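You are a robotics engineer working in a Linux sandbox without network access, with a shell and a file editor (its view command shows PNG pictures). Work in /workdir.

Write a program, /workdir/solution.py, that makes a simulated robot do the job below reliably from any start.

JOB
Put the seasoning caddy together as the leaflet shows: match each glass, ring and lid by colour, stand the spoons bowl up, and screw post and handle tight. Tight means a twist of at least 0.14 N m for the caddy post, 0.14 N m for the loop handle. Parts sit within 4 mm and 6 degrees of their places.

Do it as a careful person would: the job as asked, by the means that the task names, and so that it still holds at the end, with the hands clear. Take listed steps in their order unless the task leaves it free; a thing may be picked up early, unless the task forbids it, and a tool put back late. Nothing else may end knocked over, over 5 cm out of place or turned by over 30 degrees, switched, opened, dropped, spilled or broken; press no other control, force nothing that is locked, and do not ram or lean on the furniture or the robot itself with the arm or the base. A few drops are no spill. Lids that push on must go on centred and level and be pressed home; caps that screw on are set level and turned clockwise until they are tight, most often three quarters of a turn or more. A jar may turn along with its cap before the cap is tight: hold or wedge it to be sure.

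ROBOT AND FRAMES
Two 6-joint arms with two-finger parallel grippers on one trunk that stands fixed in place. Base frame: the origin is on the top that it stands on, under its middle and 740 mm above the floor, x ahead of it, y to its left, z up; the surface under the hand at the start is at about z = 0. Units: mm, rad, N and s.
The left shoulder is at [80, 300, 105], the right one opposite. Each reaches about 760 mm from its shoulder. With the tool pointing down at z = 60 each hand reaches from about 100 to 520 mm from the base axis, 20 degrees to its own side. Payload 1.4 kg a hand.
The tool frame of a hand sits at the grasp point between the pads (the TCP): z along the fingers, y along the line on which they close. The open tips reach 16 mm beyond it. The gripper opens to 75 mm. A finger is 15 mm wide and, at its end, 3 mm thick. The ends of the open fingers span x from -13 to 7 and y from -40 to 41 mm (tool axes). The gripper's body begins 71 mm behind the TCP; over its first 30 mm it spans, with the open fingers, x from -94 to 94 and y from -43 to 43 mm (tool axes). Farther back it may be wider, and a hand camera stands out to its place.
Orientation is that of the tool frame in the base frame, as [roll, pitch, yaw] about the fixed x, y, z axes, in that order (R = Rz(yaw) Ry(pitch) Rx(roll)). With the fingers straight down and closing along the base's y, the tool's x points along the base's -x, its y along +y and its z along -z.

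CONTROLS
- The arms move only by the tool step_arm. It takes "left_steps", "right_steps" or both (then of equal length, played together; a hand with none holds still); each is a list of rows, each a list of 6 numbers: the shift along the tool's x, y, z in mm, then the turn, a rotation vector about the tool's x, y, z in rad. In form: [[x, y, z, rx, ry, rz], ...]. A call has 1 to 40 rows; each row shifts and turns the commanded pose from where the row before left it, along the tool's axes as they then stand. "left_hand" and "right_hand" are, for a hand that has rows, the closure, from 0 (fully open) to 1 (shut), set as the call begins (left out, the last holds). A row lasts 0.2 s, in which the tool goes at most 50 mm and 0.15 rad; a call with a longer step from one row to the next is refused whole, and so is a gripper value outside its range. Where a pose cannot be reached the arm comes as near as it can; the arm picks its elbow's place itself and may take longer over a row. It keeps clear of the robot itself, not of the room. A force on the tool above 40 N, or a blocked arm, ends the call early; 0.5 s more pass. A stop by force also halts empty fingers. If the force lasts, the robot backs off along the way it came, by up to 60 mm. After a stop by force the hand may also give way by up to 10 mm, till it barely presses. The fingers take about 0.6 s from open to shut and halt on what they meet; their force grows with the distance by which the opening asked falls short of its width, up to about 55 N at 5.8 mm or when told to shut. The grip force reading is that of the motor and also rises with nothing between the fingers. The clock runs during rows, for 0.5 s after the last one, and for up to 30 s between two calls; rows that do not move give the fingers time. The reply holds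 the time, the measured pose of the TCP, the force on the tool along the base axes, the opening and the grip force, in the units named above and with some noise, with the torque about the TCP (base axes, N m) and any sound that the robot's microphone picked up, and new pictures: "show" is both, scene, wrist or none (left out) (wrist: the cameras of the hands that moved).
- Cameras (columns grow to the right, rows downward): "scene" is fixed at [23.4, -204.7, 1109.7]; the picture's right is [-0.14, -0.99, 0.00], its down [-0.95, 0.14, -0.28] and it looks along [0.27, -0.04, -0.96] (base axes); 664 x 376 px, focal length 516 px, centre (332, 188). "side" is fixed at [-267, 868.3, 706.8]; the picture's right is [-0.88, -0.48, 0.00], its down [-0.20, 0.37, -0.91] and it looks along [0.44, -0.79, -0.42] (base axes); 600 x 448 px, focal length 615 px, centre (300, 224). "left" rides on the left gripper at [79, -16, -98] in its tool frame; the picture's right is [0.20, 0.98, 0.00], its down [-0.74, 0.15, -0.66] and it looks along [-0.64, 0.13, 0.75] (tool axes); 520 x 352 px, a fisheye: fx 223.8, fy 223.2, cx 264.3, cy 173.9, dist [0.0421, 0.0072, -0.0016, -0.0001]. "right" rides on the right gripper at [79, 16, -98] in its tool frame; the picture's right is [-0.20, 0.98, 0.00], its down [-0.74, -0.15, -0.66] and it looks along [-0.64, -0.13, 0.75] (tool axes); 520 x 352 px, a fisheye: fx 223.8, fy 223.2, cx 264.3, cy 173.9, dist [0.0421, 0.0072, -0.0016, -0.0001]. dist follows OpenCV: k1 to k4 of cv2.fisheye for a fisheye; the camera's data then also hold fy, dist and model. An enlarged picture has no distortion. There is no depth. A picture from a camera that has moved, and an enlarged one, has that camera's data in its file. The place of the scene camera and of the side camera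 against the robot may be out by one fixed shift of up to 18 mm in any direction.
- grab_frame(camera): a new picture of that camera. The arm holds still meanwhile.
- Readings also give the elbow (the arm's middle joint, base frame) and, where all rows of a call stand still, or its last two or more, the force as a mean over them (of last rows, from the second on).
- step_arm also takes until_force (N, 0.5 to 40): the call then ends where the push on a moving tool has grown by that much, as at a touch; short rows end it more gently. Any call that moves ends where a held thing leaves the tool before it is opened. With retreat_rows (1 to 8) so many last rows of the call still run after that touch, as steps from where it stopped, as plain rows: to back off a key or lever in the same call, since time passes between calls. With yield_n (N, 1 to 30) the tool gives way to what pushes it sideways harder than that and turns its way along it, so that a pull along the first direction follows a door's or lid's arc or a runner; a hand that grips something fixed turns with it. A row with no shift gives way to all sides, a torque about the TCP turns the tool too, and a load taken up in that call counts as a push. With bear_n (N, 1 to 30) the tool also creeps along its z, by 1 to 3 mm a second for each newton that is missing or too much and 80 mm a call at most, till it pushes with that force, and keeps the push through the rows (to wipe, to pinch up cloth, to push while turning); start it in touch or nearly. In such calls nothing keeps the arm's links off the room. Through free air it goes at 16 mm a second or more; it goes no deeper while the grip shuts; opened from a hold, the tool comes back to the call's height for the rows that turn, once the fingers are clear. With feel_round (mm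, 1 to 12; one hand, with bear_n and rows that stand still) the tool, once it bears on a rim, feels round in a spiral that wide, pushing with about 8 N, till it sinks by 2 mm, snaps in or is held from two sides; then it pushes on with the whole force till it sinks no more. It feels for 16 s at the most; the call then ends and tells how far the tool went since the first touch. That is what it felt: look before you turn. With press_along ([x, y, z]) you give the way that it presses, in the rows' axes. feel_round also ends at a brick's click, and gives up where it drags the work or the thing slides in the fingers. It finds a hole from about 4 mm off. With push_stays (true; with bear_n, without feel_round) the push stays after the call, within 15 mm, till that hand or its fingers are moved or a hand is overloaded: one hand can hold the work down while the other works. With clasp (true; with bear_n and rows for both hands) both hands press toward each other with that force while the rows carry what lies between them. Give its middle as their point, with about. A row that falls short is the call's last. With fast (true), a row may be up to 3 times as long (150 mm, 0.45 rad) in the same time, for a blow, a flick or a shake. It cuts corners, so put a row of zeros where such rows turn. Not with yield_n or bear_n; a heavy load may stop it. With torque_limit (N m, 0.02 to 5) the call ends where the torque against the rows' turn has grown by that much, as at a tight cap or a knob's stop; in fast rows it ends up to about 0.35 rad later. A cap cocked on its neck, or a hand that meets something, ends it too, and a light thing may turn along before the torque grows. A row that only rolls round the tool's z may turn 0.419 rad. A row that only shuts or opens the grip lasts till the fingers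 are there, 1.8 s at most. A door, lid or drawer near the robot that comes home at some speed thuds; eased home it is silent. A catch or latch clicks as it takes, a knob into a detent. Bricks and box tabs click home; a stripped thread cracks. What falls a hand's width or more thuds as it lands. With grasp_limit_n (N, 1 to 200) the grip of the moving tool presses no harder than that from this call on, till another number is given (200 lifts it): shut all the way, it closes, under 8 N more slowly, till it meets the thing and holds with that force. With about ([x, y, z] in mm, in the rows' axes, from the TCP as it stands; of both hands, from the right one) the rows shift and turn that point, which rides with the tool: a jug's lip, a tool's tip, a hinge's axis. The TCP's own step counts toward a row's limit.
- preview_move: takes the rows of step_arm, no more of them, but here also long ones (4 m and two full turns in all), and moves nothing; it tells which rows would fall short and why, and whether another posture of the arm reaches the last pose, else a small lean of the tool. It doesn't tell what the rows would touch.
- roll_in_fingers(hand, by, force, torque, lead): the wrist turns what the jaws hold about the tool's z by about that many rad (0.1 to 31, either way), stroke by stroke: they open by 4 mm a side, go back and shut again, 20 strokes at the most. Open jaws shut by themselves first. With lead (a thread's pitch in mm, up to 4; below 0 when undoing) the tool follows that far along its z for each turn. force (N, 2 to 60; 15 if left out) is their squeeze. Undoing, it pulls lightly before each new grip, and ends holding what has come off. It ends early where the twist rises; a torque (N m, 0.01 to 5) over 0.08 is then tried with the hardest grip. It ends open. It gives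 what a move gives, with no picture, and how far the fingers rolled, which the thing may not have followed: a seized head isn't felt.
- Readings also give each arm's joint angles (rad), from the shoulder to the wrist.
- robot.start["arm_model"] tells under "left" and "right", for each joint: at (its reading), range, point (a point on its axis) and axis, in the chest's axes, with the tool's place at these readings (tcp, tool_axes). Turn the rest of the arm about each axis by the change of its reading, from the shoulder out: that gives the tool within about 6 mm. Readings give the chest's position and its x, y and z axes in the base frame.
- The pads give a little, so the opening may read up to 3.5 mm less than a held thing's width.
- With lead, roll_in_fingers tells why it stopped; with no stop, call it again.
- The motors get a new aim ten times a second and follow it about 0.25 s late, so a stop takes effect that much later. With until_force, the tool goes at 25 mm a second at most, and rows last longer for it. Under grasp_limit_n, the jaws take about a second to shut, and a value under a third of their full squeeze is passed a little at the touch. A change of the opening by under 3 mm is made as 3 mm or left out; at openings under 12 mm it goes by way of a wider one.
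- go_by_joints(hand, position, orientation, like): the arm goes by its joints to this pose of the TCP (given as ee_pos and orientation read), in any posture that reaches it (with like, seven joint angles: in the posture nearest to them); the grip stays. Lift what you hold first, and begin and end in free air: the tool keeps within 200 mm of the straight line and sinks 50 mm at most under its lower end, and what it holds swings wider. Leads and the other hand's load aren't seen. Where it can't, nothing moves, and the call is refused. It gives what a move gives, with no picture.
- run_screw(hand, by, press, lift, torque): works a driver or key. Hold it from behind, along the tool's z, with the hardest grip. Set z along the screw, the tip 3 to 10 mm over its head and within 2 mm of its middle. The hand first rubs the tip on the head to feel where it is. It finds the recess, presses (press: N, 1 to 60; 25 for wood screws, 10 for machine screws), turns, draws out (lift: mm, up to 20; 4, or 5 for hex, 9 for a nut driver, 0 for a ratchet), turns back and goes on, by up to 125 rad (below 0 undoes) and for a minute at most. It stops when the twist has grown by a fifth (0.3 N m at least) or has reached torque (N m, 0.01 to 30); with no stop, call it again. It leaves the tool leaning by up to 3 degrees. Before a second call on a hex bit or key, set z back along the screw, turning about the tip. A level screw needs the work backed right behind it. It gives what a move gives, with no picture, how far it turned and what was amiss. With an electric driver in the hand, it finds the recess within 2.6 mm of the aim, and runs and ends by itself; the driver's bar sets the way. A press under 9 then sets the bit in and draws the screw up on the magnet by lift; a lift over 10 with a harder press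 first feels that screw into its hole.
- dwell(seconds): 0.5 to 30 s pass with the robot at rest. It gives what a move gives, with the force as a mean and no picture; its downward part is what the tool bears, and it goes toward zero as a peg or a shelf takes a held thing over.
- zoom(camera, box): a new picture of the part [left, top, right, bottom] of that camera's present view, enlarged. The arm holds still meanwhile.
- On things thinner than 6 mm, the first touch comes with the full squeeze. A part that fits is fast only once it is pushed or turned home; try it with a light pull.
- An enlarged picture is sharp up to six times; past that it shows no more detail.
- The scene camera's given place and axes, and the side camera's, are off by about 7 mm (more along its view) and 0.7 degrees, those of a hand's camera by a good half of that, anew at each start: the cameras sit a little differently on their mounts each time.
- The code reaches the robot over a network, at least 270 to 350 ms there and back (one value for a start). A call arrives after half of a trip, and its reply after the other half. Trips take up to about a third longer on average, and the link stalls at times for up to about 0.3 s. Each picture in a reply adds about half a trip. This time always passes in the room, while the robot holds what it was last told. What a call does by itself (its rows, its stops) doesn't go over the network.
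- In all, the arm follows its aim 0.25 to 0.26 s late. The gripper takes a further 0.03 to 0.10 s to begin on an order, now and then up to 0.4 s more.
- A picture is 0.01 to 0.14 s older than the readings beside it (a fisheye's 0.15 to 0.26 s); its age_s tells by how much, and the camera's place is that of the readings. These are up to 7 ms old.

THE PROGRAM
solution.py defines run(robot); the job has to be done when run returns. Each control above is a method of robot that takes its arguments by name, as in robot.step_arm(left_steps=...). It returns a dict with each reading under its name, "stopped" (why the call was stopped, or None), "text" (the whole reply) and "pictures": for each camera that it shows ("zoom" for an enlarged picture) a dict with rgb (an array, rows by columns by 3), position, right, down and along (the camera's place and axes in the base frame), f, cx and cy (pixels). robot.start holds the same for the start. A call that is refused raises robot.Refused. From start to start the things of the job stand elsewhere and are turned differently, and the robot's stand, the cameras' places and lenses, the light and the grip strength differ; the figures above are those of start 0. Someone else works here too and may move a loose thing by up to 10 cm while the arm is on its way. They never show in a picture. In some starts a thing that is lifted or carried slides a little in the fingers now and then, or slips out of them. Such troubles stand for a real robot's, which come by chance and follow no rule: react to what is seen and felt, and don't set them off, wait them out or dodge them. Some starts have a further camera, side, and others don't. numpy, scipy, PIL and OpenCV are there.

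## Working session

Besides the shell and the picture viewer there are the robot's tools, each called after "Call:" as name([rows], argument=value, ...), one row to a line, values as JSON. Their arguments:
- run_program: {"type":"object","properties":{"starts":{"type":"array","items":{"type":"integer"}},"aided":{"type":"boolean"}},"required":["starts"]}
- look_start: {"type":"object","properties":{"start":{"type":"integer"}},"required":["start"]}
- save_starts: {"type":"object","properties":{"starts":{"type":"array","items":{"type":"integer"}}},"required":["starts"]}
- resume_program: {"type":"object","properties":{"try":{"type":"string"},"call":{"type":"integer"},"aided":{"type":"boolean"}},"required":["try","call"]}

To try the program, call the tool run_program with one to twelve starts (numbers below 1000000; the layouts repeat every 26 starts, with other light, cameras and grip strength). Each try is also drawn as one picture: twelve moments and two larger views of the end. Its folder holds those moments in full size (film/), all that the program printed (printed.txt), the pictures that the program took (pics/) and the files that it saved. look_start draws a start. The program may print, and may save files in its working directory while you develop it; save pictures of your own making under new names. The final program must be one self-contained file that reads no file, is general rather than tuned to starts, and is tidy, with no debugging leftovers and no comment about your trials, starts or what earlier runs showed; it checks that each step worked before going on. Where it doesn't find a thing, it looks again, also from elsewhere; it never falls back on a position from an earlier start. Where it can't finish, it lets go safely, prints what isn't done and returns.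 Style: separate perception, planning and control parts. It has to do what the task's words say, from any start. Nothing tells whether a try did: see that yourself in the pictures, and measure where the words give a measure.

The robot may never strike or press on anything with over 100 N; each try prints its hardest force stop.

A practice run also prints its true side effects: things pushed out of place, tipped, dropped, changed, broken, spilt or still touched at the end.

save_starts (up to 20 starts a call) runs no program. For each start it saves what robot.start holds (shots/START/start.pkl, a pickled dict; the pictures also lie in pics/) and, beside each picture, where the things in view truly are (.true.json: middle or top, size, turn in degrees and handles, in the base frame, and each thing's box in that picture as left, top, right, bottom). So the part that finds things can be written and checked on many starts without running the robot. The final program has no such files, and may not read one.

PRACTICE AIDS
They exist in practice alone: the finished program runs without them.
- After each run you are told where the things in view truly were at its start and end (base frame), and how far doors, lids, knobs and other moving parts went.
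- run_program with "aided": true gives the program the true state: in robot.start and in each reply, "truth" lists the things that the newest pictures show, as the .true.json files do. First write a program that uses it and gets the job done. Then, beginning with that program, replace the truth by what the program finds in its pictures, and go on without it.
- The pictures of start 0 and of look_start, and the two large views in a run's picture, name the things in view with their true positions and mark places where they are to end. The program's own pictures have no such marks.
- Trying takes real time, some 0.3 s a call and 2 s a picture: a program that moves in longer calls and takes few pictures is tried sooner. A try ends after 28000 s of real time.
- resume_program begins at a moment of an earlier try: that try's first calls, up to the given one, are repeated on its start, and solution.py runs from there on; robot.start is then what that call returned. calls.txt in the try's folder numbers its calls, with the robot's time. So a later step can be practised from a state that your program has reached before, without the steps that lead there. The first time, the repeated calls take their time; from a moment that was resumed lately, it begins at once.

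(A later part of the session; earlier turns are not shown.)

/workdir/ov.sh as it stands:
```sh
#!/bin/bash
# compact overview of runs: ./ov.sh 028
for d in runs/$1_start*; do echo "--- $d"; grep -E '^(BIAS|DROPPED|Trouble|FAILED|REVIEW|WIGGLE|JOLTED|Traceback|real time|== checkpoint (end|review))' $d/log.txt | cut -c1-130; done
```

```bash
cd /workdir && cat src/40_world.py
```

```text
# ======================================================================================
# Perception: the joint estimate of things, arms and cameras
# ======================================================================================

def spread(across, up=None, slant=0.0, yaw=None):
    """Covariance of a pose from its scatter sideways, along z, in slant and about z."""
    up, yaw = across if up is None else up, slant if yaw is None else yaw
    return np.diag(np.square([across, across, up, slant, slant, yaw]) + 1e-10)


def resting(thing, pose, across, up, slant, yaw):
    """Covariance of a pose on the table from its scatter in the table's own directions."""
    carry = adjoint(inverse(pose) @ shift(*apply(pose, thing.shape.centre)))
    return carry @ spread(across, up, slant, yaw * bool(thing.yaw_range or is_lying(pose))) @ carry.T


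def read_pose(reply, hand):
    pose = shift(*reply[f"{hand}_ee_pos"])
    pose[:3, :3] = Rotation.from_euler("xyz", reply[f"{hand}_orientation"]).as_matrix()
    return pose


def picture_pose(picture):
    pose = shift(*picture["position"])
    axes = np.array([picture["right"], picture["down"], picture["along"]], float).T
    pose[:3, :3] = Rotation.from_matrix(axes).as_matrix()
    return pose


class Body:
    """Anything with an uncertain pose relative to a parent (None: the base frame)."""

    def __init__(self, name, shape=None, parent=None, local=np.eye(4)):
        self.name, self.shape, self.parent, self.local = name, shape, parent, local
        self.slot = None

    @property
    def pose(self):
        return self.local if self.parent is None else self.parent.pose @ self.local

    def sensitivity(self, size):
        """How the pose, in its own axes, depends on the errors of the whole estimate."""
        matrix = np.zeros((6, size))
        if self.parent is not None:
            matrix = adjoint(inverse(self.local)) @ self.parent.sensitivity(size)
        if self.slot is not None:
            matrix[:, self.slot] += np.eye(6)
        return matrix

    def correct(self, error):
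        self.local = self.local @ twist(error)


class Tool:
    """A hand's true pose: its reading, corrected for joint offsets and for sag under weight."""

    OFFSET_SPREAD = np.array([1.5, 1.8, 2.0, 1.8, 1.5, 1.5]) * DEG
    SAG_SPREAD = np.array([0.01, 0.2, 0.35, 0.7, 0.6, 0.6]) * DEG

    def __init__(self, hand, reading):
        self.kinematics, self.reading = KINEMATICS[hand], reading
        self.errors, self.payload, self.slot = np.zeros(12), 0.0, None
        self.joints_at_last_look = self.kinematics.joints(reading)

    def _deviation(self, joints):
        return self.errors[:6] + self.errors[6:] * self.kinematics.weight_torques(joints, self.payload)

    @property
    def pose(self):
        joints = self.kinematics.joints(self.reading)
        return self.kinematics.tool(joints + self._deviation(joints))

    def reading_for(self, pose):
        """What the arm reads when the tool truly is at this pose."""
        joints = self.kinematics.joints(pose)
        return self.kinematics.tool(joints - self._deviation(joints - self._deviation(joints)))

    def sensitivity(self, size):
        joints = self.kinematics.joints(self.reading)
        points, directions, tool = self.kinematics.axes(joints + self._deviation(joints))
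        jacobian = np.c_[np.cross(directions, tool[:3, 3] - points) @ tool[:3, :3],
                         directions @ tool[:3, :3]].T
        matrix = np.zeros((6, size))
        matrix[:, self.slot] = np.c_[
            jacobian, jacobian * self.kinematics.weight_torques(joints, self.payload)]
        return matrix

    def correct(self, error):
        self.errors = self.errors + error


class Estimate:
    """Extended Kalman filter over the errors of all tools, cameras and things."""

    def __init__(self):
        self.members, self.covariance = [], np.zeros((0, 0))

    def add(self, member, covariance):
        size = len(self.covariance)
        member.slot = slice(size, size + len(covariance))
        self.covariance = np.pad(self.covariance, (0, len(covariance)))
        self.covariance[member.slot, member.slot] = covariance
        self.members.append(member)
        return member

    def loosen(self, member, covariance):
        self.covariance[member.slot, member.slot] += covariance

    def put(self, body, parent, local, covariance):
        """Forgets what was known of a body's pose and starts anew."""
        body.parent, body.local = parent, local
        self.covariance[body.slot, :] = self.covariance[:, body.slot] = 0
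        self.loosen(body, covariance)

    def hand_over(self, body, parent):
        """Lets a body ride on another parent from now on, where it is."""
        local, matrix = self.relative(body, parent)
        change = np.eye(len(self.covariance))
        change[body.slot] = matrix
        self.covariance = change @ self.covariance @ change.T
        body.parent, body.local = parent, local

    def relative(self, body, other):
        """A body's pose in the axes of another, and how it depends on the errors."""
        size = len(self.covariance)
        if other is None:
            return body.pose, body.sensitivity(size)
        pose = inverse(other.pose) @ body.pose
        return pose, body.sensitivity(size) - adjoint(inverse(pose)) @ other.sensitivity(size)

    def expect(self, body, other):
        """A body's pose as a camera should see it, and its covariance, which allows for the
        flaws of the models."""
        pose, matrix = self.relative(body, other)
        sight, distance = np.r_[inverse(pose)[:3, 3], 0, 0, 0], norm(pose[:3, 3])
        flaws = 0.003**2 * np.outer(sight, sight) + spread(0.0007 * distance,
                                                           slant=0.001 * DEG * distance)
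        return pose, matrix @ self.covariance @ matrix.T + flaws

    def _weigh(self, body, other, fit, covariance):
        """Best step from the expected pose, its covariance, and how likely the fit was."""
        offset = step_between(self.relative(body, other)[0], fit.pose)
        pull = fit.pull + fit.information @ offset
        after = np.linalg.inv(np.linalg.inv(covariance) + fit.information)
        volume = np.linalg.slogdet(np.eye(6) + covariance @ fit.information)[1]
        return after @ pull, after, 0.5 * (pull @ after @ pull - volume)

    def likelihood(self, body, other, fit, extra):
        """Log-likelihood of a fit if the relative pose were less certain by extra."""
        return self._weigh(body, other, fit, self.expect(body, other)[1] + extra)[2]

    def take_in(self, body, other, fit):
        expected, covariance = self.expect(body, other)
        step, after, _ = self._weigh(body, other, fit, covariance)
        gain = self.covariance @ self.relative(body, other)[1].T @ np.linalg.inv(covariance)
        errors = gain @ step
        for member in self.members:
            member.correct(errors[member.slot])
        self.covariance = self.covariance - gain @ (covariance - after) @ gain.T
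        self.covariance = (self.covariance + self.covariance.T) / 2


ON_TABLE = spread(1.0, 0.0, 0.0, 1.5 * DEG)
IN_HOLE = spread(0.3, 0.3, 0.6 * DEG, 2 * DEG)


class Thing(Body):
    """A thing of the job. yaw_range spans the turns about z in which it is sought (0: it is
    round), quality and colour are the least shares of its edges and of its colours that count as
    seeing it, and lying is its slant when it has fallen over.

    found tells that it has a place, sure that nothing speaks against that place, dropped that it
    may have fallen, and play how it can shift on its parent when it is disturbed. ruled_out are
    places where a close look did not show it, and home is its holder and its pose on that."""

    def __init__(self, name, shape, yaw_range=0.0, mass=0.0, quality=0.45, lying=None, colour=0.2):
        super().__init__(name, shape)
        self.yaw_range, self.mass, self.lying = yaw_range, mass, lying
        self.quality, self.colour = quality, colour
        self.found = self.sure = self.dropped = False
        self.play, self.ruled_out, self.home = ON_TABLE, [], None

    @property
    def held(self):
        return isinstance(self.parent, Tool)

    @property
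    def middle(self):
        return apply(self.pose, self.shape.centre)

    def chain(self):
        """This thing and all things that it rests on."""
        return [self] + (self.parent.chain() if isinstance(self.parent, Thing) else [])

    def slanted(self, slant):
        """Its pose on the table at this slant, with its middle over the origin."""
        pose = turn("x", slant) @ shift(*-self.shape.centre)
        return shift(z=-apply(pose, self.shape.points)[:, 2].min()) @ pose

    def both_ways(self, pose):
        """A pose and, if the thing lies in it, the same with its ends swapped."""
        middle = shift(*apply(pose, self.shape.centre))
        return [pose, middle @ turn("z", math.pi) @ inverse(middle) @ pose][:1 + is_lying(pose)]

    def rest_poses(self):
        """The ways in which it may be found on the table, each in all its turns."""
        yaws = np.arange(-self.yaw_range / 2, self.yaw_range / 2 + 1e-3, 10 * DEG)
        yield turn("z", yaw_of(self.pose) + yaws)
        if self.lying and self.dropped:
            yield turn("z", np.arange(36) * 10 * DEG) @ self.slanted(self.lying)

    def landing(self, pose, supports):
        """A pose brought to the height of what is beneath, and the covariance that is left
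        where this is uneven."""
        points = apply(pose, self.shape.points)
        heights = ground_heights(supports, points)
        lowest = points[:, 2].min() if is_lying(pose) else pose[2, 3]
        pose = shift(z=heights.mean() - lowest) @ pose if supports else pose
        uneven = min(heights.std(), 12.0) + 0.7 * is_lying(pose)
        return pose, resting(self, pose, 0.3 * uneven, uneven, 1.2 * uneven / self.shape.radius, 0.0)

    def candidates(self, view, camera, area, supports):
        """Poses worth trying, each with the covariance of its resting there: back on its holder,
        and wherever within an area the colours suit it."""
        if self.home:
            holder, local = self.home
            yield holder.pose @ local, spread(0.5, 0.5, 2.5 * DEG, 10 * DEG * bool(self.yaw_range))
        for rests in self.rest_poses():
            for place in itertools.islice(colour_candidates(view, camera, self.shape, rests, area, supports), 4):
                yield from (self.landing(way, supports) for way in self.both_ways(place))


class World:
    """Looks with the cameras and keeps the estimate of where everything is."""

    WORK_AREA, STRAY = ((30, 640), (-760, 580)), 220
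    DISTURBANCES = ((0.0, 0.0), (1.5, -4.0), (6.0, -8.0))

    def __init__(self, robot):
        self.robot, self.estimate = robot, Estimate()
        self.tools, self.cameras, self.mounts, self.lenses, self.tones = {}, {}, {}, {}, {}
        self.openings = {hand: robot.start[f"{hand}_opening"] for hand in HANDS}
        for name in (*HANDS, "scene"):
            picture = robot.start["pictures"][name]
            self.lenses[name], self.tones[name] = Lens.of(picture), table_tone(picture["rgb"])
            if name == "scene":
                camera = Body(name, None, None, picture_pose(picture))
                self.cameras[name] = self.estimate.add(camera, spread(14, 18, 0.7 * DEG))
                continue
            tool = self.tools[name] = self.estimate.add(
                Tool(name, read_pose(robot.start, name)),
                np.diag(np.r_[Tool.OFFSET_SPREAD, Tool.SAG_SPREAD]**2))
            self.mounts[name] = inverse(tool.reading) @ picture_pose(picture)
            self.cameras[name] = self.estimate.add(Body(name, None, tool, self.mounts[name]),
                                                   spread(3.5, slant=0.35 * DEG))
        self.things, self.clutter = [], 0.0
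        self.enlargement = int(np.clip(round(
            self.cameras["scene"].pose[2, 3] / self.lenses["scene"].focal[0] / 1.1), 2, 4))
        self.foot = self._new("foot", FOOT)
        self.frame = self._new("ring frame", FRAME, 2 * math.pi, 0.1)
        self.rack = self._new("spoon rack", RACK, math.pi)
        self.stand = self._new("stand", STAND, math.pi)
        self.leaflet = self._new("leaflet", LEAFLET, 120 * DEG, quality=0.3)
        self.lids = {name: self._new(f"{name} lid", lid_shape(colour), 0, 0.02, 0.42, 138 * DEG, 0.45)
                     for name, colour in COLOURS.items()}
        self.glasses = {name: self._new(f"{name} glass", glass_shape(colour), 0, 0.2, 0.35, 88 * DEG)
                        for name, colour in COLOURS.items()}
        self.post = self._new("post", POST, 0, 0.1, 0.4, 90 * DEG)
        self.handle = self._new("loop handle", HANDLE, math.pi, 0.06, 0.4, 97 * DEG)
        self.spoons = [self._new(f"spoon {k + 1}", SPOON, math.pi, 0.01, 0.52, 90 * DEG)
                       for k in range(4)]
        self.small_parts = [self.post, self.handle, *self.spoons]

    def _new(self, *details, **more):
        self.things.append(self.estimate.add(Thing(*details, **more), spread(0)))
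        return self.things[-1]

    def put(self, thing, parent, local, covariance, play):
        self.estimate.put(thing, parent, local, covariance)
        thing.play, thing.found, thing.sure = play, True, True

    # ---- pictures ---------------------------------------------------------------------

    def _view(self, name, picture):
        if name in HANDS:
            tool = self.tools[name]
            tool.reading = picture_pose(picture) @ inverse(self.mounts[name])
            joints = tool.kinematics.joints(tool.reading)
            travel = np.minimum(np.abs(joints - tool.joints_at_last_look), 1.0)
            tool.joints_at_last_look = joints
            drift = (0.025 * DEG)**2 + (0.15 * DEG)**2 * travel
            self.estimate.loosen(tool, np.diag(np.r_[drift, np.zeros(6)]))
        return View(picture["rgb"], Lens.of(picture), table_tone(picture["rgb"], self.tones[name]),
                    self.cameras[name].pose[2, :3])

    def wide_view(self, hand):
        return self._view(hand, self.robot.grab_frame(camera=hand)["pictures"][hand])

    def close_view(self, hand, bodies):
        """An enlarged picture that takes in the bodies wherever they may well be."""
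        lens, pixels = self.lenses[hand], []
        for body in bodies:
            pose, covariance = self.estimate.expect(body, self.cameras[hand])
            slack = 10 + 2.5 * math.sqrt(np.trace(covariance[:3, :3]))
            points = apply(pose, body.shape.points)
            pixels += [lens.project(points + slack * np.array(way)) for way in
                       ((1, 0, 0), (-1, 0, 0), (0, 1, 0), (0, -1, 0))]
        pixels = np.clip(np.vstack(pixels), 0, lens.size)
        middle = (pixels.min(axis=0) + pixels.max(axis=0)) / 2
        half = np.clip(np.ptp(pixels, axis=0).max() / 2, 85, 150)
        middle = np.clip(middle, half, lens.size - half)
        area = [int(value) for value in (*(middle - half), *(middle + half))]
        return self._view(hand, self.robot.zoom(camera=hand, box=area)["pictures"]["zoom"])

    def scene_view(self):
        """The scene camera's picture, made sharper over the work area by enlarged tiles."""
        picture = self.robot.grab_frame(camera="scene")["pictures"]["scene"]
        lens, camera, factor = Lens.of(picture), self.cameras["scene"].pose, self.enlargement
        mosaic = cv2.resize(picture["rgb"], None, fx=factor, fy=factor, interpolation=cv2.INTER_CUBIC)
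        sharp = Lens(lens.focal * factor, lens.centre * factor, lens.size * factor)
        pixels = lens.project(apply(inverse(camera), grid(*self.WORK_AREA, 30.0)))
        pixels, tile = pixels[lens.shows(pixels)], lens.size // factor
        origin = pixels.min(axis=0).astype(int) if len(pixels) else 0
        for cell in np.unique((pixels - origin) // tile, axis=0):
            corner = np.minimum(origin + cell * tile, lens.size - tile)
            zoom = self.robot.zoom(camera="scene", box=[int(v) for v in (*corner, *(corner + tile))])
            paste_tile(mosaic, sharp, zoom["pictures"]["zoom"])
        return View(mosaic, sharp, table_tone(picture["rgb"]), camera[2, :3])

    def _scene(self, name, things):
        """The things and what the camera sees of the robot, as (shape, pose in camera axes) pairs."""
        to_camera = inverse(self.cameras[name].pose)
        others = [(thing.shape, to_camera @ thing.pose) for thing in things if thing.found]
        if name in HANDS:
            tool = inverse(self.cameras[name].local)
            return others + [(fingers_shape(self.openings[name]), tool), (PALM, tool)]
        return others + [(link, to_camera) for hand in HANDS for link in arm_shapes(hand, self.tools[hand].pose)]

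    # ---- measuring --------------------------------------------------------------------

    def calibrate_camera(self, hand):
        """Finds how the hand's camera sits on its mount from the outline of the fingers."""
        camera = self.cameras[hand]
        fingers = Body("fingers", fingers_shape(self.openings[hand]), self.tools[hand])
        view = self.close_view(hand, [fingers])
        pose, covariance = self.estimate.expect(fingers, camera)
        fit = fit_shape(view, fingers.shape, pose, covariance, [(PALM, pose)])
        if fit.quality > 0.3:
            self.estimate.take_in(fingers, camera, fit)
        return fit.quality > 0.3

    def _disturbance(self, name, view, thing):
        """What may have shifted since it was last seen, each with its play, and the covariance
        that a disturbance of that size adds to the view of a thing."""
        matrix = self.estimate.relative(thing, self.cameras[name])[1]
        loose = [(member, member.play) for member in thing.chain()]
        if name in HANDS and thing.chain()[-1].parent is not self.tools[name]:
            loose.append((self.tools[name], np.diag([(0.06 * DEG)**2] * 6 + [0] * 6)))
        loose = [(member, play) for member, play in loose if member not in view.settled]
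        return loose, sum(matrix[:, m.slot] @ play @ matrix[:, m.slot].T for m, play in loose)

    def measure(self, name, view, thing):
        """Fits a thing near where it is expected; tells whether it is there, or None if that
        place is out of sight."""
        camera = self.cameras[name]
        others = self._scene(name, [other for other in self.things if other is not thing])
        pose, covariance = self.estimate.expect(thing, camera)
        loose, extra = self._disturbance(name, view, thing)
        fit = fit_shape(view, thing.shape, pose, covariance + 0.8**2 * extra, others)
        if fit.information is None:
            return None
        if loose and fit.quality < thing.quality + 0.25:
            wider = fit_shape(view, thing.shape, pose, covariance + 5**2 * extra, others)
            fit = wider if wider.quality > fit.quality + 0.05 else fit
        if fit.quality < thing.quality:
            return False
        size = max(self.DISTURBANCES, key=lambda case: case[1] + self.estimate.likelihood(
            thing, camera, fit, case[0]**2 * extra))[0]
        for member, play in loose:
            self.estimate.loosen(member, size**2 * play)
            view.settled.add(member)
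        self.estimate.take_in(thing, camera, fit)
        thing.sure = True
        return True

    def look(self, hand, *things):
        """Takes one picture and tells for each thing whether it is where it was expected."""
        view = self.close_view(hand, things)
        return [self.measure(hand, view, thing) for thing in things]

    def _best_match(self, name, view, thing, area):
        """The best fit of a thing within an area, its rough pose and the covariance of its resting
        there; None unless edges, colours and surroundings all speak for it."""
        camera = self.cameras[name].pose
        known = [other for other in self.things if other.sure and thing not in other.chain()]
        others = self._scene(name, known)
        supports = [(other.shape, other.pose) for other in known
                    if thing.dropped and not other.held and other is not self.leaflet]
        plates = [(BASE_PLATE, inverse(camera) @ shift(*arm.base[:2])) for arm in KINEMATICS.values()]
        fresh = view.without(others + plates * thing.dropped,
                             self.clutter if name == "scene" and thing in self.small_parts else 0.0)
        best, best_score = None, 0.0
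        for place, unrest in thing.candidates(fresh, camera, area, supports):
            pose, middle = inverse(camera) @ place, apply(place, thing.shape.centre)
            if name in HANDS:
                pixels = view.lens.project(apply(pose, thing.shape.points))
                unfit = norm(pose[:3, 3]) > 550 or not view.lens.shows(pixels).all()
            else:
                unfit = any(norm(middle - old) < 20 for old in thing.ruled_out)
            if unfit:
                continue
            sight = np.r_[inverse(pose)[:3, 3] * 0.008, 0, 0, 0]
            covariance = unrest + np.outer(sight, sight) + resting(
                thing, place, max(5, thing.shape.radius / 10), 1, 0.5 * DEG, 7 * DEG)
            fit = fit_shape(view, thing.shape, pose, covariance, others)
            if is_lying(place) and fit.quality > 0.25:
                again = fit_shape(view, thing.shape, fit.pose, covariance, others)
                fit = again if again.quality > fit.quality + 0.1 else fit
            colour = colour_agreement(fresh, thing.shape, fit.pose, others)
            around = background_agreement(view, thing.shape, fit.pose, others)
            overlap = min(shape.distance(apply(inverse(other) @ fit.pose, thing.shape.points)).min()
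                          for shape, other in others)
            score = fit.quality + min(colour, 0.5) + 0.5 * around
            if (min(fit.quality, around) > thing.quality and colour > thing.colour and score > best_score
                    and (overlap > -6 or supports)):
                best, best_score = (fit, place, unrest), score
            if best_score > 1.6 and not thing.dropped:
                break
        return best

    def search(self, name, view, thing):
        """Seeks a thing: round its last place, if it has one, and then anywhere."""
        near = thing.pose[:2, 3:] + [-self.STRAY, self.STRAY]
        match = (thing.found and self._best_match(name, view, thing, near)
                 or self._best_match(name, view, thing, self.WORK_AREA))
        if match:
            fit, place, unrest = match
            play = resting(thing, place, 1.0, 0.3, 0.5 * DEG, 1.5 * DEG) if is_lying(place) else ON_TABLE
            self.put(thing, None, place, unrest + resting(thing, place, 60, 0.15, 0.1 * DEG, 0.5), play)
            self.estimate.take_in(thing, self.cameras[name], fit)
            self.estimate.loosen(thing, 0.5 * unrest + 4 * play * thing.dropped)
            if thing is self.frame.parent:
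                self.estimate.loosen(self.frame, spread(0, yaw=12 * DEG))
        return bool(match)

    def identify(self, hand, thing):
        """Looks for a thing on its holder or, if it is loose, seeks it afresh with this hand's camera."""
        if thing.parent is not None:
            return bool(self.look(hand, *thing.chain()[::-1])[-1])
        view = self.close_view(hand, [thing])
        return (self.search(hand, view, thing) or self.measure(hand, view, thing)
                or self.search(hand, self.wide_view(hand), thing))

    def rule_out(self, thing):
        """A thing is not where it was thought to be."""
        thing.ruled_out.append(thing.middle)
        self.estimate.hand_over(thing, None)
        thing.sure, thing.dropped = False, True

    def table_span(self):
        """The range of y over which the table is known to go, from what stands on it."""
        reach = np.concatenate([apply(thing.pose, thing.shape.extent)[:, 1]
                                for thing in (self.rack, self.stand, self.leaflet)])
        return reach.min(), reach.max()

    def missing(self):
        return [thing for thing in self.things if not thing.sure and not thing.held]

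    def seek(self, name, view):
        """Searches a picture for all that is missing, unless it may yet be on its holder.
        The small parts come on their holders."""
        for thing in self.missing():
            if thing.parent is None and (thing.found or thing not in self.small_parts):
                self.search(name, view, thing)
        if self.stand.found and not self.post.found:
            far = math.copysign(STAND_PLACE, self.stand.pose[0, 0])
            for thing, place in ((self.post, -far), (self.handle, far)):
                self.put(thing, self.stand, shift(place, 0, STAND_TOP) @ turn("z", math.pi / 2),
                         spread(2.5, 0.4, 0.3 * DEG, 3 * DEG if thing.yaw_range else 0), ON_TABLE)
        if self.rack.found and not self.spoons[0].found:
            for spoon, place in zip(self.spoons, RACK_HOLES):
                self.put(spoon, self.rack, shift(place, 0, RACK_FLOOR) @ turn("z", math.pi / 2),
                         spread(1.5, 0.4, 3 * DEG, 6 * DEG), IN_HOLE)

    def survey(self, name="scene"):
        """Checks all that stands on the table in a camera's view, and seeks what is missing."""
        first = not any(thing.found for thing in self.things)
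        view = self.scene_view() if name == "scene" else self.wide_view(name)
        for thing in self.things:
            if thing.sure and thing.parent is None and self.measure(name, view, thing) is False:
                thing.sure = name in HANDS
        self.seek(name, view)
        if first:
            rest = view.without(self._scene(name, self.things)).maps[MIRROR]
            self.clutter = cv2.dilate(cv2.erode(rest, np.ones((9, 9))), np.ones((19, 19)))

    # ---- gripping and letting go ------------------------------------------------------

    def gripped(self, hand, thing, grip):
        """The fingers have shut on a thing: it is now midway between them and, in a square grip,
        along their pads."""
        if thing.parent in (self.rack, self.stand):
            thing.home = thing.parent, thing.local
        tool = self.tools[hand]
        local = inverse(tool.pose) @ thing.pose
        pinch = apply(local, grip.point)
        if grip.square:
            axis = unit(local[:3, 2] * [1, 0, 1])
            axes = np.c_[np.cross([0, 1, 0], axis), [0, 1, 0], axis]
            yaw = yaw_of(axes.T @ local[:3, :3])
            yaw -= wrap(yaw, math.pi / 2) * (grip.along is not None)
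            local[:3, :3] = axes @ turn("z", yaw)[:3, :3]
        local[:3, 3] += pinch * [1, 0, 1] - apply(local, grip.point)
        carry, loose = adjoint(inverse(local) @ shift(*pinch * [1, 0, 1])), 1 if grip.square else 4
        known, play = (carry @ np.diag(np.square(scatter)) @ carry.T + spread(0, yaw=yaw * bool(thing.yaw_range))
                       for scatter, yaw in (([0.8, 0.3, 0.8, 0.5 * loose * DEG, 1.5 * DEG, 0], 1.5 * DEG),
                                            ([0.8, 0.1, 1.2, 0.3 * loose * DEG, 1.5 * DEG, 0], 0.5 * DEG)))
        self.put(thing, tool, local, known, play)
        tool.payload, thing.ruled_out = thing.mass, []

    def jolted(self, thing, grip):
        """A held thing has met something and may have swivelled between the pads."""
        carry = adjoint(inverse(thing.local) @ shift(*apply(thing.local, grip.point)))
        self.estimate.loosen(thing, carry @ np.diag(np.square([0.2, 0, 0.8, 0, 6 * DEG, 0])) @ carry.T)

    def let_go(self, hand, thing, seat):
        """The fingers have opened: the thing is expected to have settled into its seat."""
        self.estimate.hand_over(thing, seat.base)
        if seat.base is None:
            thing.play, thing.dropped = spread(1.0, slant=1.5 * DEG), True
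            self.estimate.loosen(thing, thing.play)
            if seat.rights_part:
                self.put(thing, None, seat.outcome, spread(8.0, 0.3), ON_TABLE)
        else:
            proud = np.clip(thing.local[2, 3] - seat.place[2], 0, THREAD_START) * seat.threaded
            self.put(thing, seat.base, shift(*seat.place) @ shift(z=proud) @ turn("z", yaw_of(thing.local)),
                     2 * seat.play, seat.play)
        self.tools[hand].payload = 0.0

    @staticmethod
    def secured(thing):
        """A thing has been seen in its seat: it may still turn there, but hardly shift."""
        thing.play = np.diag(np.diag(thing.play) * [0.1, 0.1, 0.1, 0.1, 0.1, 1.0])

    def lose(self, hand, thing, seat):
        """A thing has slipped out of the fingers: into its seat, if it was over it, or onto the table."""
        x, y = thing.pose[:2, 3]
        over_seat = seat is not None and norm(seat.position[:2] - [x, y]) < 10
        local = (shift(*seat.place) @ turn("z", yaw_of(thing.pose) - yaw_of(seat.base.pose)) if over_seat
                 else shift(x, y) @ turn("z", yaw_of(thing.pose)))
        self.put(thing, seat.base if over_seat else None, local,
                 spread(2.0, 3.0, 3 * DEG, 10 * DEG * bool(thing.yaw_range)),
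                 seat.play if over_seat else ON_TABLE)
        self.tools[hand].payload, thing.sure, thing.dropped = 0.0, False, True

    def screwed(self, thing, angle):
        """A thing on a thread has been turned clockwise by this angle."""
        thing.local = thing.local @ shift(z=-THREAD_PITCH * angle / (2 * math.pi)) @ turn("z", -angle)
        self.estimate.loosen(thing, spread(0.1, 0.3, 0.1 * DEG, 4 * DEG * bool(thing.yaw_range)))
        self.estimate.loosen(self.foot, spread(0.5, 0))
        self.estimate.loosen(self.frame, spread(0, yaw=0.5 * DEG))
```

```bash
cd /workdir && cat src/60_control.py; cat lg.sh; cat exp/drop.py
```

```text
# ======================================================================================
# Control
# ======================================================================================

EMPTY = 2.5


class OutOfReach(Trouble):
    """The arm could not get to a pose."""


def pose_distance(first, second):
    """Distance between poses in mm, with a turn counted by its arc at the arm's length."""
    step = step_between(first, second)
    return math.hypot(norm(step[:3]), 300 * norm(step[3:]))


class Arm:
    """Drives one arm. Poses given to it are true ones; command is the pose that the motors aim
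    at, in terms of the readings."""

    FRICTION_BAND = np.array([0.22, 0.55, 0.5, 0.35, 0.3, 0.3]) * DEG
    STIFFNESS = np.array([100.0, 110.0, 110.0, 18.0, 14.0, 14.0])
    STILL = [0.0] * 6

    def __init__(self, robot, world, hand):
        self.robot, self.world, self.hand = robot, world, hand
        self.tool, self.reply = world.tools[hand], robot.start
        self.command, self.load, self.grip, self.bearing = self.tool.reading, None, None, 0.0

    @property
    def pose(self):
        return self.tool.pose

    @property
    def opening(self):
        return self.reply[f"{self.hand}_opening"]

    def _step(self, rows, command, **options):
        """Plays rows that end at this command; gives the reason if they were cut short."""
        try:
            self.reply = self.robot.step_arm(**{f"{self.hand}_steps": rows}, **options)
        except self.robot.Refused as refusal:
            raise Trouble(f"a move of the {self.hand} arm was refused: {refusal}") from refusal
        self.tool.reading = read_pose(self.reply, self.hand)
        self.world.openings[self.hand] = self.opening
        stopped = self.reply["stopped"] or ("out of reach" in self.reply["text"] and "out of reach")
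        self.command = self.tool.reading if stopped else command
        return stopped

    def _drive(self, commands, may_stop=False, persist=True, **options):
        """Sends the rows that lead through these commands; tells whether a touch or twist that
        was asked for stopped them. From a joint's limit it goes on once; any other stop is trouble."""
        longest = np.array([48.0, 0.145]) * (3 if options.get("fast") else 1)
        kinematics, path = self.tool.kinematics, [self.command]
        for command in commands:
            start = path[-1]
            step = step_between(start, kinematics.tool(kinematics.limited(command, 0.5 * DEG)))
            count = max(1, math.ceil((norm(step.reshape(2, 3)) / longest).max()))
            path += [start @ twist(step * (k + 1) / count) for k in range(count)]
        for first in range(0, len(path) - 1, 40):
            pairs = list(zip(path[first:first + 40], path[first + 1:]))
            rows = [step_between(*pair).round(5).tolist() for pair in pairs]
            stopped = self._step(rows, pairs[-1][1], **options)
            if stopped and "on the row's line" in self.reply["text"]:
                passed = [blend(*pair, share) for pair in pairs for share in np.linspace(0, 1, 9)]
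                self.command = min(passed, key=lambda pose: pose_distance(pose, self.tool.reading))
            if self.load is not None and self.opening < EMPTY:
                raise Trouble(f"the {self.load.name} has slipped out of the fingers")
            if stopped == "out of reach" and persist:
                reached = np.argmin([pose_distance(pose, self.command) for pose, _ in pairs])
                return self._drive(path[first + reached + 1:], may_stop, False, **options)
            if stopped and not (may_stop and "asked" in stopped):
                kind = OutOfReach if stopped == "out of reach" else Trouble
                raise kind(f"the {self.hand} arm was stopped: {stopped}")
            if stopped:
                return True
        return False

    def _closure(self, opening):
        return {f"{self.hand}_hand": float(np.clip(1 - opening / 75, 0, 1))}

    def _command_for(self, pose, push=0.0):
        """The command under which the springy arm rests at a pose, carrying its load, bearing down
        as it is to and pushing straight down with this much more."""
        kinematics, weight = self.tool.kinematics, self.tool.payload - (self.bearing + push) / 9.81
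        joints = kinematics.joints(self.tool.reading_for(pose))
        load = kinematics.weight_torques(joints, weight) - kinematics.weight_torques(joints, 0)
        return kinematics.tool(joints - load / self.STIFFNESS)

    def _timed(self, poses, speed, steady=False):
        """Commands, one for each row, along a path; unless steady, it starts and ends gently."""
        path = [self.command] + [self._command_for(pose) for pose in poses]
        lengths = [pose_distance(*pair) + 1e-6 for pair in zip(path, path[1:])]
        along = np.r_[0, np.cumsum(lengths)]
        count = math.ceil(along[-1] / (0.2 * speed) + 0.5)
        clock = np.arange(1, count + 1) / count
        progress = clock if steady else clock - 0.4 * np.sin(2 * math.pi * clock) / (2 * math.pi)
        places = np.interp(progress * along[-1], along, np.arange(len(path)))
        index = np.minimum(places.astype(int), len(lengths) - 1)
        return [blend(path[k], path[k + 1], place - k) for k, place in zip(index, places)]

    def _tremor(self, command, rows):
        """Commands that shake the joints less and less, which takes out their friction."""
        kinematics = self.tool.kinematics
        swings = 2.4 * (1 - np.arange(rows + 1) / rows) * (-1)**np.arange(rows + 1)
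        return list(kinematics.tool(kinematics.joints(command) + np.outer(swings, self.FRICTION_BAND)))

    def follow(self, poses, speed=150.0, steady=False, **options):
        """Moves along true poses at about this speed (mm/s)."""
        return self._drive(self._timed(poses, speed, steady), **options)

    def settle(self, poses, tolerance, speed=60.0, tries=2, rows=8, **options):
        """Moves along the poses and comes to rest exactly at the last one. Where the arm rests
        tells what it is really aiming at."""
        tip = GRIP_POINT if self.load is None else self.load.local[:3, 3]
        for attempt in range(tries):
            approach = [] if attempt else self._timed(poses, speed)
            try:
                self._drive(approach + self._tremor(self._command_for(poses[-1]), rows), **options)
            except OutOfReach:
                if pose_distance(self.pose, poses[-1]) > 20:
                    raise
                self.follow(poses[-1:], 60.0)
                return
            error = apply(self.pose, tip) - apply(poses[-1], tip)
            self.command = blend(self.command, self._command_for(self.pose), 0.8 if norm(error) > 2 else 0.6)
            if norm(error[:2]) < tolerance and abs(error[2]) < 2.5:
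                break

    def lower(self, pose):
        """Goes down to a pose, ready to stop at a touch, and makes up for the arm's trailing."""
        self.follow([shift(z=-1.5) @ pose], 25.0, until_force=12)
        trailing = self.pose[2, 3] - pose[2, 3]
        if trailing > 2.5:
            self._drive([shift(z=-min(trailing, 6)) @ self.command])

    def press(self, pose, force):
        """Goes down to a pose and pushes on from there, until it meets this force."""
        below = shift(z=-3) @ pose
        pushing = [self._command_for(below, push) for push in np.linspace(0, 6 + 1.5 * force, 8)[1:]]
        self._drive(self._timed([pose, below], 25.0) + pushing, until_force=force, may_stop=True)

    def wiggle(self, pose, radius, push):
        """Pushes down while circling round a pose, to find a hole or to free a jam."""
        share = np.linspace(0, 1, 19)
        angle, out = 6 * math.pi * share, radius * np.minimum(1, 2.5 * np.minimum(share + 0.1, 1 - share))
        self._drive([self._command_for(place @ pose, push)
                     for place in shift(out * np.cos(angle), out * np.sin(angle))])

    def bear_down(self, pose, force):
        """Leans on what the fingers hold at this pose with about this force, until relax."""
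        self.bearing = force
        self.follow([pose], 80.0)

    def relax(self):
        """Stops pushing on whatever the tool is touching."""
        self.bearing = 0.0
        if pose_distance(self.command, self.tool.reading) > 4:
            self._drive([blend(self.command, self.tool.reading, share) for share in (0.5, 0.9)])

    def open(self, opening):
        self._step([self.STILL], self.command, **self._closure(opening))

    def still_holds(self):
        """Lets the fingers go on shutting and tells whether anything is between them."""
        self.open(0.0)
        return self.opening >= EMPTY

    def close(self, force):
        """Shuts the fingers with this force and gives the width between them."""
        self._step([self.STILL], self.command, grasp_limit_n=force, **self._closure(0))
        return self.opening
#!/bin/bash
# lg.sh run from_call to_call [extra exclude regex]: compact log between checkpoints
awk -v a=$2 -v b=$3 '{ if (match($0,/\[[0-9]+\] /)) n=substr($0,RSTART+1,RLENGTH-3)+0; else if (match($0,/at call [0-9]+/)) n=substr($0,RSTART+8,RLENGTH-8)+0; if (n>=a && n<=b) print }' runs/$1/log.txt | grep -v -E "measure scene .*: (ok|hid)|SOUND|^  File|^    [a-z^]|^bearing|changed by as much|${4:-zzzz}" | sed -E 's/Grip\(point=([^w]*), width=([0-9.]+).*\)\)/G\1,\2/; s/ +/ /g; s/\[ /[/g; s/ \]/]/g; s/measure //; s/ok q/q/; s/ force \[.*//; s/ slant / s/' | cut -c1-${W:-170}
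DROP={'ring frame':.75,'glass':.6,'lid':.6,'spoon':.5,'post':.75,'handle':.75};UPTO=99;ATTEMPTS=7
Job.screw=lambda job,step:None
def install_drops(job):
    rng=np.random.default_rng(int(abs(job.world.foot.pose[0,3])*100)%9973)
    left={t.name:sum(p for k,p in DROP.items() if k in t.name)>rng.random() for t in job.world.things}
    follow=Arm.follow
    def hooked(arm,poses,speed=150.,**kw):
        p=arm.load
        if p is not None and speed==100 and not kw and left.get(p.name,0)>0 and not RESUME and len(poses)>8:
            left[p.name]-=1;k=int(1+(len(poses)-7)*rng.random()**2)
            follow(arm,poses[:k+1],speed);arm.load=None
            arm._drive(arm._timed(poses[k:k+4],speed,True),**arm._closure(min(75,arm.opening+14)));arm.open(0.);arm.load=p
            print('DROPPED',p.name,'at',apply(p.pose,p.shape.centre),k,len(poses));checkpoint('dropped '+p.name)
            raise Trouble('dropped on purpose')
        return follow(arm,poses,speed,**kw)
    Arm.follow=hooked
def run(robot):
    job=dev_begin(robot)
    try:
        try:
            if not RESUME: job.begin()
            install_drops(job);failed=0
            for k,step in enumerate(job.steps):
                if k<=UPTO and not step.done and (step.seat.base is job.world.foot or any(s.done and s.part is step.seat.base for s in job.steps)):
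                    checkpoint(f'{k} {step.part.name}')
                    if RESUME and any(a.load is not None for a in job.arms.values()): job.recover(step)
                    try: job.perform(step)
                    except Trouble as t:
                        print('FAILED',t);failed+=1
                        for arm in job.arms.values(): job.stand_down(arm)
                        step.part.sure=True
            if UPTO>=15 and not failed:
                checkpoint('review');job.review()
                for step in job.steps:
                    if not step.done: print('REVIEW FAILED',step.part.name);job.perform(step)
        except Trouble: print(traceback.format_exc())
        for arm in job.arms.values(): job.stand_down(arm)
        checkpoint('end')
    except Exception: print(traceback.format_exc())
    finally: dev_end()
```

```bash
cd /workdir && sed -n 332,347p src/50_plan.py; grep -n -E "JOLTED|Trouble|checkpoint .*spoon" runs/030_start28/log.txt | tail -30 | cut -c1-140; grep -n -E "checkpoint" runs/030_start28/log.txt | tail -12
```

```text
    # ---- picking and placing ----------------------------------------------------------

    def pick(self, step, pose, seat, tried=(), lenient=False):
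        """The best way to take a part at this pose so that the same hand can bring it to a seat,
        or None. Ways that were tried before are shunned."""
        part, goal, best = step.part, seat.pose(), None
        obstacles, righting = self.obstacles(part), slant_of(pose) - slant_of(goal)
        grips = [grip for grip in step.grips(pose) if grip.square or abs(righting) < 30 * DEG]
        for hand, grip in itertools.product(HANDS, grips):
            source, target = grip.place(pose), grip.place(goal)
            headings, ends = grip.headings(pose), self.headings(hand, target)
            headings = self.headings(hand, source) if headings is None else headings
            lifts = np.linspace(0, min(grip.overhang(part, pose) + 12, 40), 3)
            own = [(part.shape, pose)] if grip.square else []
            taking = self.stances(hand, source, headings, grip.pick_opening, lifts, obstacles, own, lenient)
269:Trouble: dropped on purpose.
336:Trouble: dropped on purpose.
385:Trouble: dropped on purpose.
533:== checkpoint 11 spoon 4 at call 488, clock 1148.4, real 1654
583:JOLTED spoon 4
610:JOLTED spoon 4
645:JOLTED spoon 4
672:JOLTED spoon 4
699:JOLTED spoon 4
700:Trouble: the spoon 4 does not go into its place.
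726:JOLTED spoon 4
759:Trouble: the spoon 4 is not seen where it should be.
820:== checkpoint 12 spoon 4 at call 618, clock 1454.8, real 2129
878:JOLTED spoon 2
888:Trouble: the spoon 2 cannot be held upright over its place.
889:Trouble: there is no place for the spoon 2.
890:Trouble: there is no place for the spoon 2.
891:Trouble: there is no place for the spoon 2.
892:Trouble: there is no place for the spoon 2.
893:Trouble: there is no place for the spoon 2.
894:Trouble: there is no place for the spoon 2.
896:Trouble: there is no place for the spoon 2.
897:Trouble: there is no place for the spoon 2.
898:Trouble: there is no place for the spoon 2.
899:== checkpoint 13 spoon 4 at call 672, clock 1555.5, real 2282
925:JOLTED spoon 2
976:JOLTED spoon 2
1010:== checkpoint 14 spoon 1 at call 706, clock 1624.7, real 2396
1020:== checkpoint dropped spoon 1 at call 718, clock 1654.0, real 2433
1021:Trouble: dropped on purpose.
335:== checkpoint dropped red lid at call 325, clock 775.7, real 1108
374:== checkpoint 7 green lid at call 363, clock 855.7, real 1214
384:== checkpoint dropped green lid at call 376, clock 884.6, real 1246
437:== checkpoint 8 white lid at call 420, clock 988.5, real 1416
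470:== checkpoint 9 yellow lid at call 443, clock 1033.9, real 1483
503:== checkpoint 10 loop handle at call 467, clock 1098.8, real 1573
533:== checkpoint 11 spoon 4 at call 488, clock 1148.4, real 1654
820:== checkpoint 12 spoon 4 at call 618, clock 1454.8, real 2129
899:== checkpoint 13 spoon 4 at call 672, clock 1555.5, real 2282
1010:== checkpoint 14 spoon 1 at call 706, clock 1624.7, real 2396
1020:== checkpoint dropped spoon 1 at call 718, clock 1654.0, real 2433
1092:== checkpoint end at call 766, clock 1754.5, real 2572
```

```bash
cd /workdir && ./ov.sh 030 2>&1 | cut -c1-200 | sed -n '120,200p'; ls runs/030_start28 | grep -v -E "^v[0-9]|^search" | head -50
```

```text
real time 1998
--- runs/030_start36
DROPPED ring frame at [366.08 241.49 105.83] 1 28
Trouble: dropped on purpose.
Trouble: the post has slipped out of the fingers.
DROPPED red glass at [ 416.35 -176.75  124.26] 5 34
Trouble: dropped on purpose.
DROPPED green glass at [121.99 -48.14  77.89] 1 48
Trouble: dropped on purpose.
DROPPED red lid at [ 514.59 -299.2    94.01] 1 50
Trouble: dropped on purpose.
DROPPED green lid at [267.22  33.64 158.42] 31 43
Trouble: dropped on purpose.
DROPPED white lid at [ 355.84 -163.02   94.86] 14 39
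Trouble: dropped on purpose.
DROPPED loop handle at [288.04 375.01  99.97] 7 59
Trouble: dropped on purpose.
DROPPED spoon 4 at [ 430.89 -374.2   142.44] 1 96
Trouble: dropped on purpose.
Trouble: the spoon 4 is not seen where it should be.
Trouble: the spoon 4 is not seen where it should be.
Trouble: the spoon 4 is not seen where it should be.
Trouble: the spoon 4 is not seen where it should be.
Trouble: the spoon 4 is not seen where it should be.
Trouble: there is no place for the spoon 4.
FAILED the spoon 4 could not be fitted
Trouble: there is no place for the spoon 4.
Trouble: there is no place for the spoon 4.
Trouble: there is no place for the spoon 4.
DROPPED spoon 2 at [ 316.65 -401.55  183.85] 4 80
Trouble: dropped on purpose.
Trouble: the spoon 4 is not seen where it should be.
Trouble: the spoon 4 is not seen where it should be.
Trouble: the spoon 4 is not seen where it should be.
Trouble: the spoon 4 is not seen where it should be.
Trouble: the spoon 4 is not seen where it should be.
Trouble: the spoon 4 is not seen where it should be.
Trouble: the spoon 4 is not seen where it should be.
FAILED the spoon 4 could not be fitted
== checkpoint end at call 941, clock 2432.8, real 3507
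real time 3508
calls.txt
cases.pkl
ck_0016.pkl
ck_0028.pkl
ck_0063.pkl
ck_0086.pkl
ck_0110.pkl
ck_0126.pkl
ck_0186.pkl
ck_0199.pkl
ck_0233.pkl
ck_0247.pkl
ck_0312.pkl
ck_0325.pkl
ck_0363.pkl
ck_0376.pkl
ck_0420.pkl
ck_0443.pkl
ck_0467.pkl
ck_0488.pkl
ck_0618.pkl
ck_0672.pkl
ck_0706.pkl
ck_0718.pkl
ck_0766.pkl
film
film.png
log.txt
pics
printed.txt
solution.py
steps.pkl
trace.txt
```

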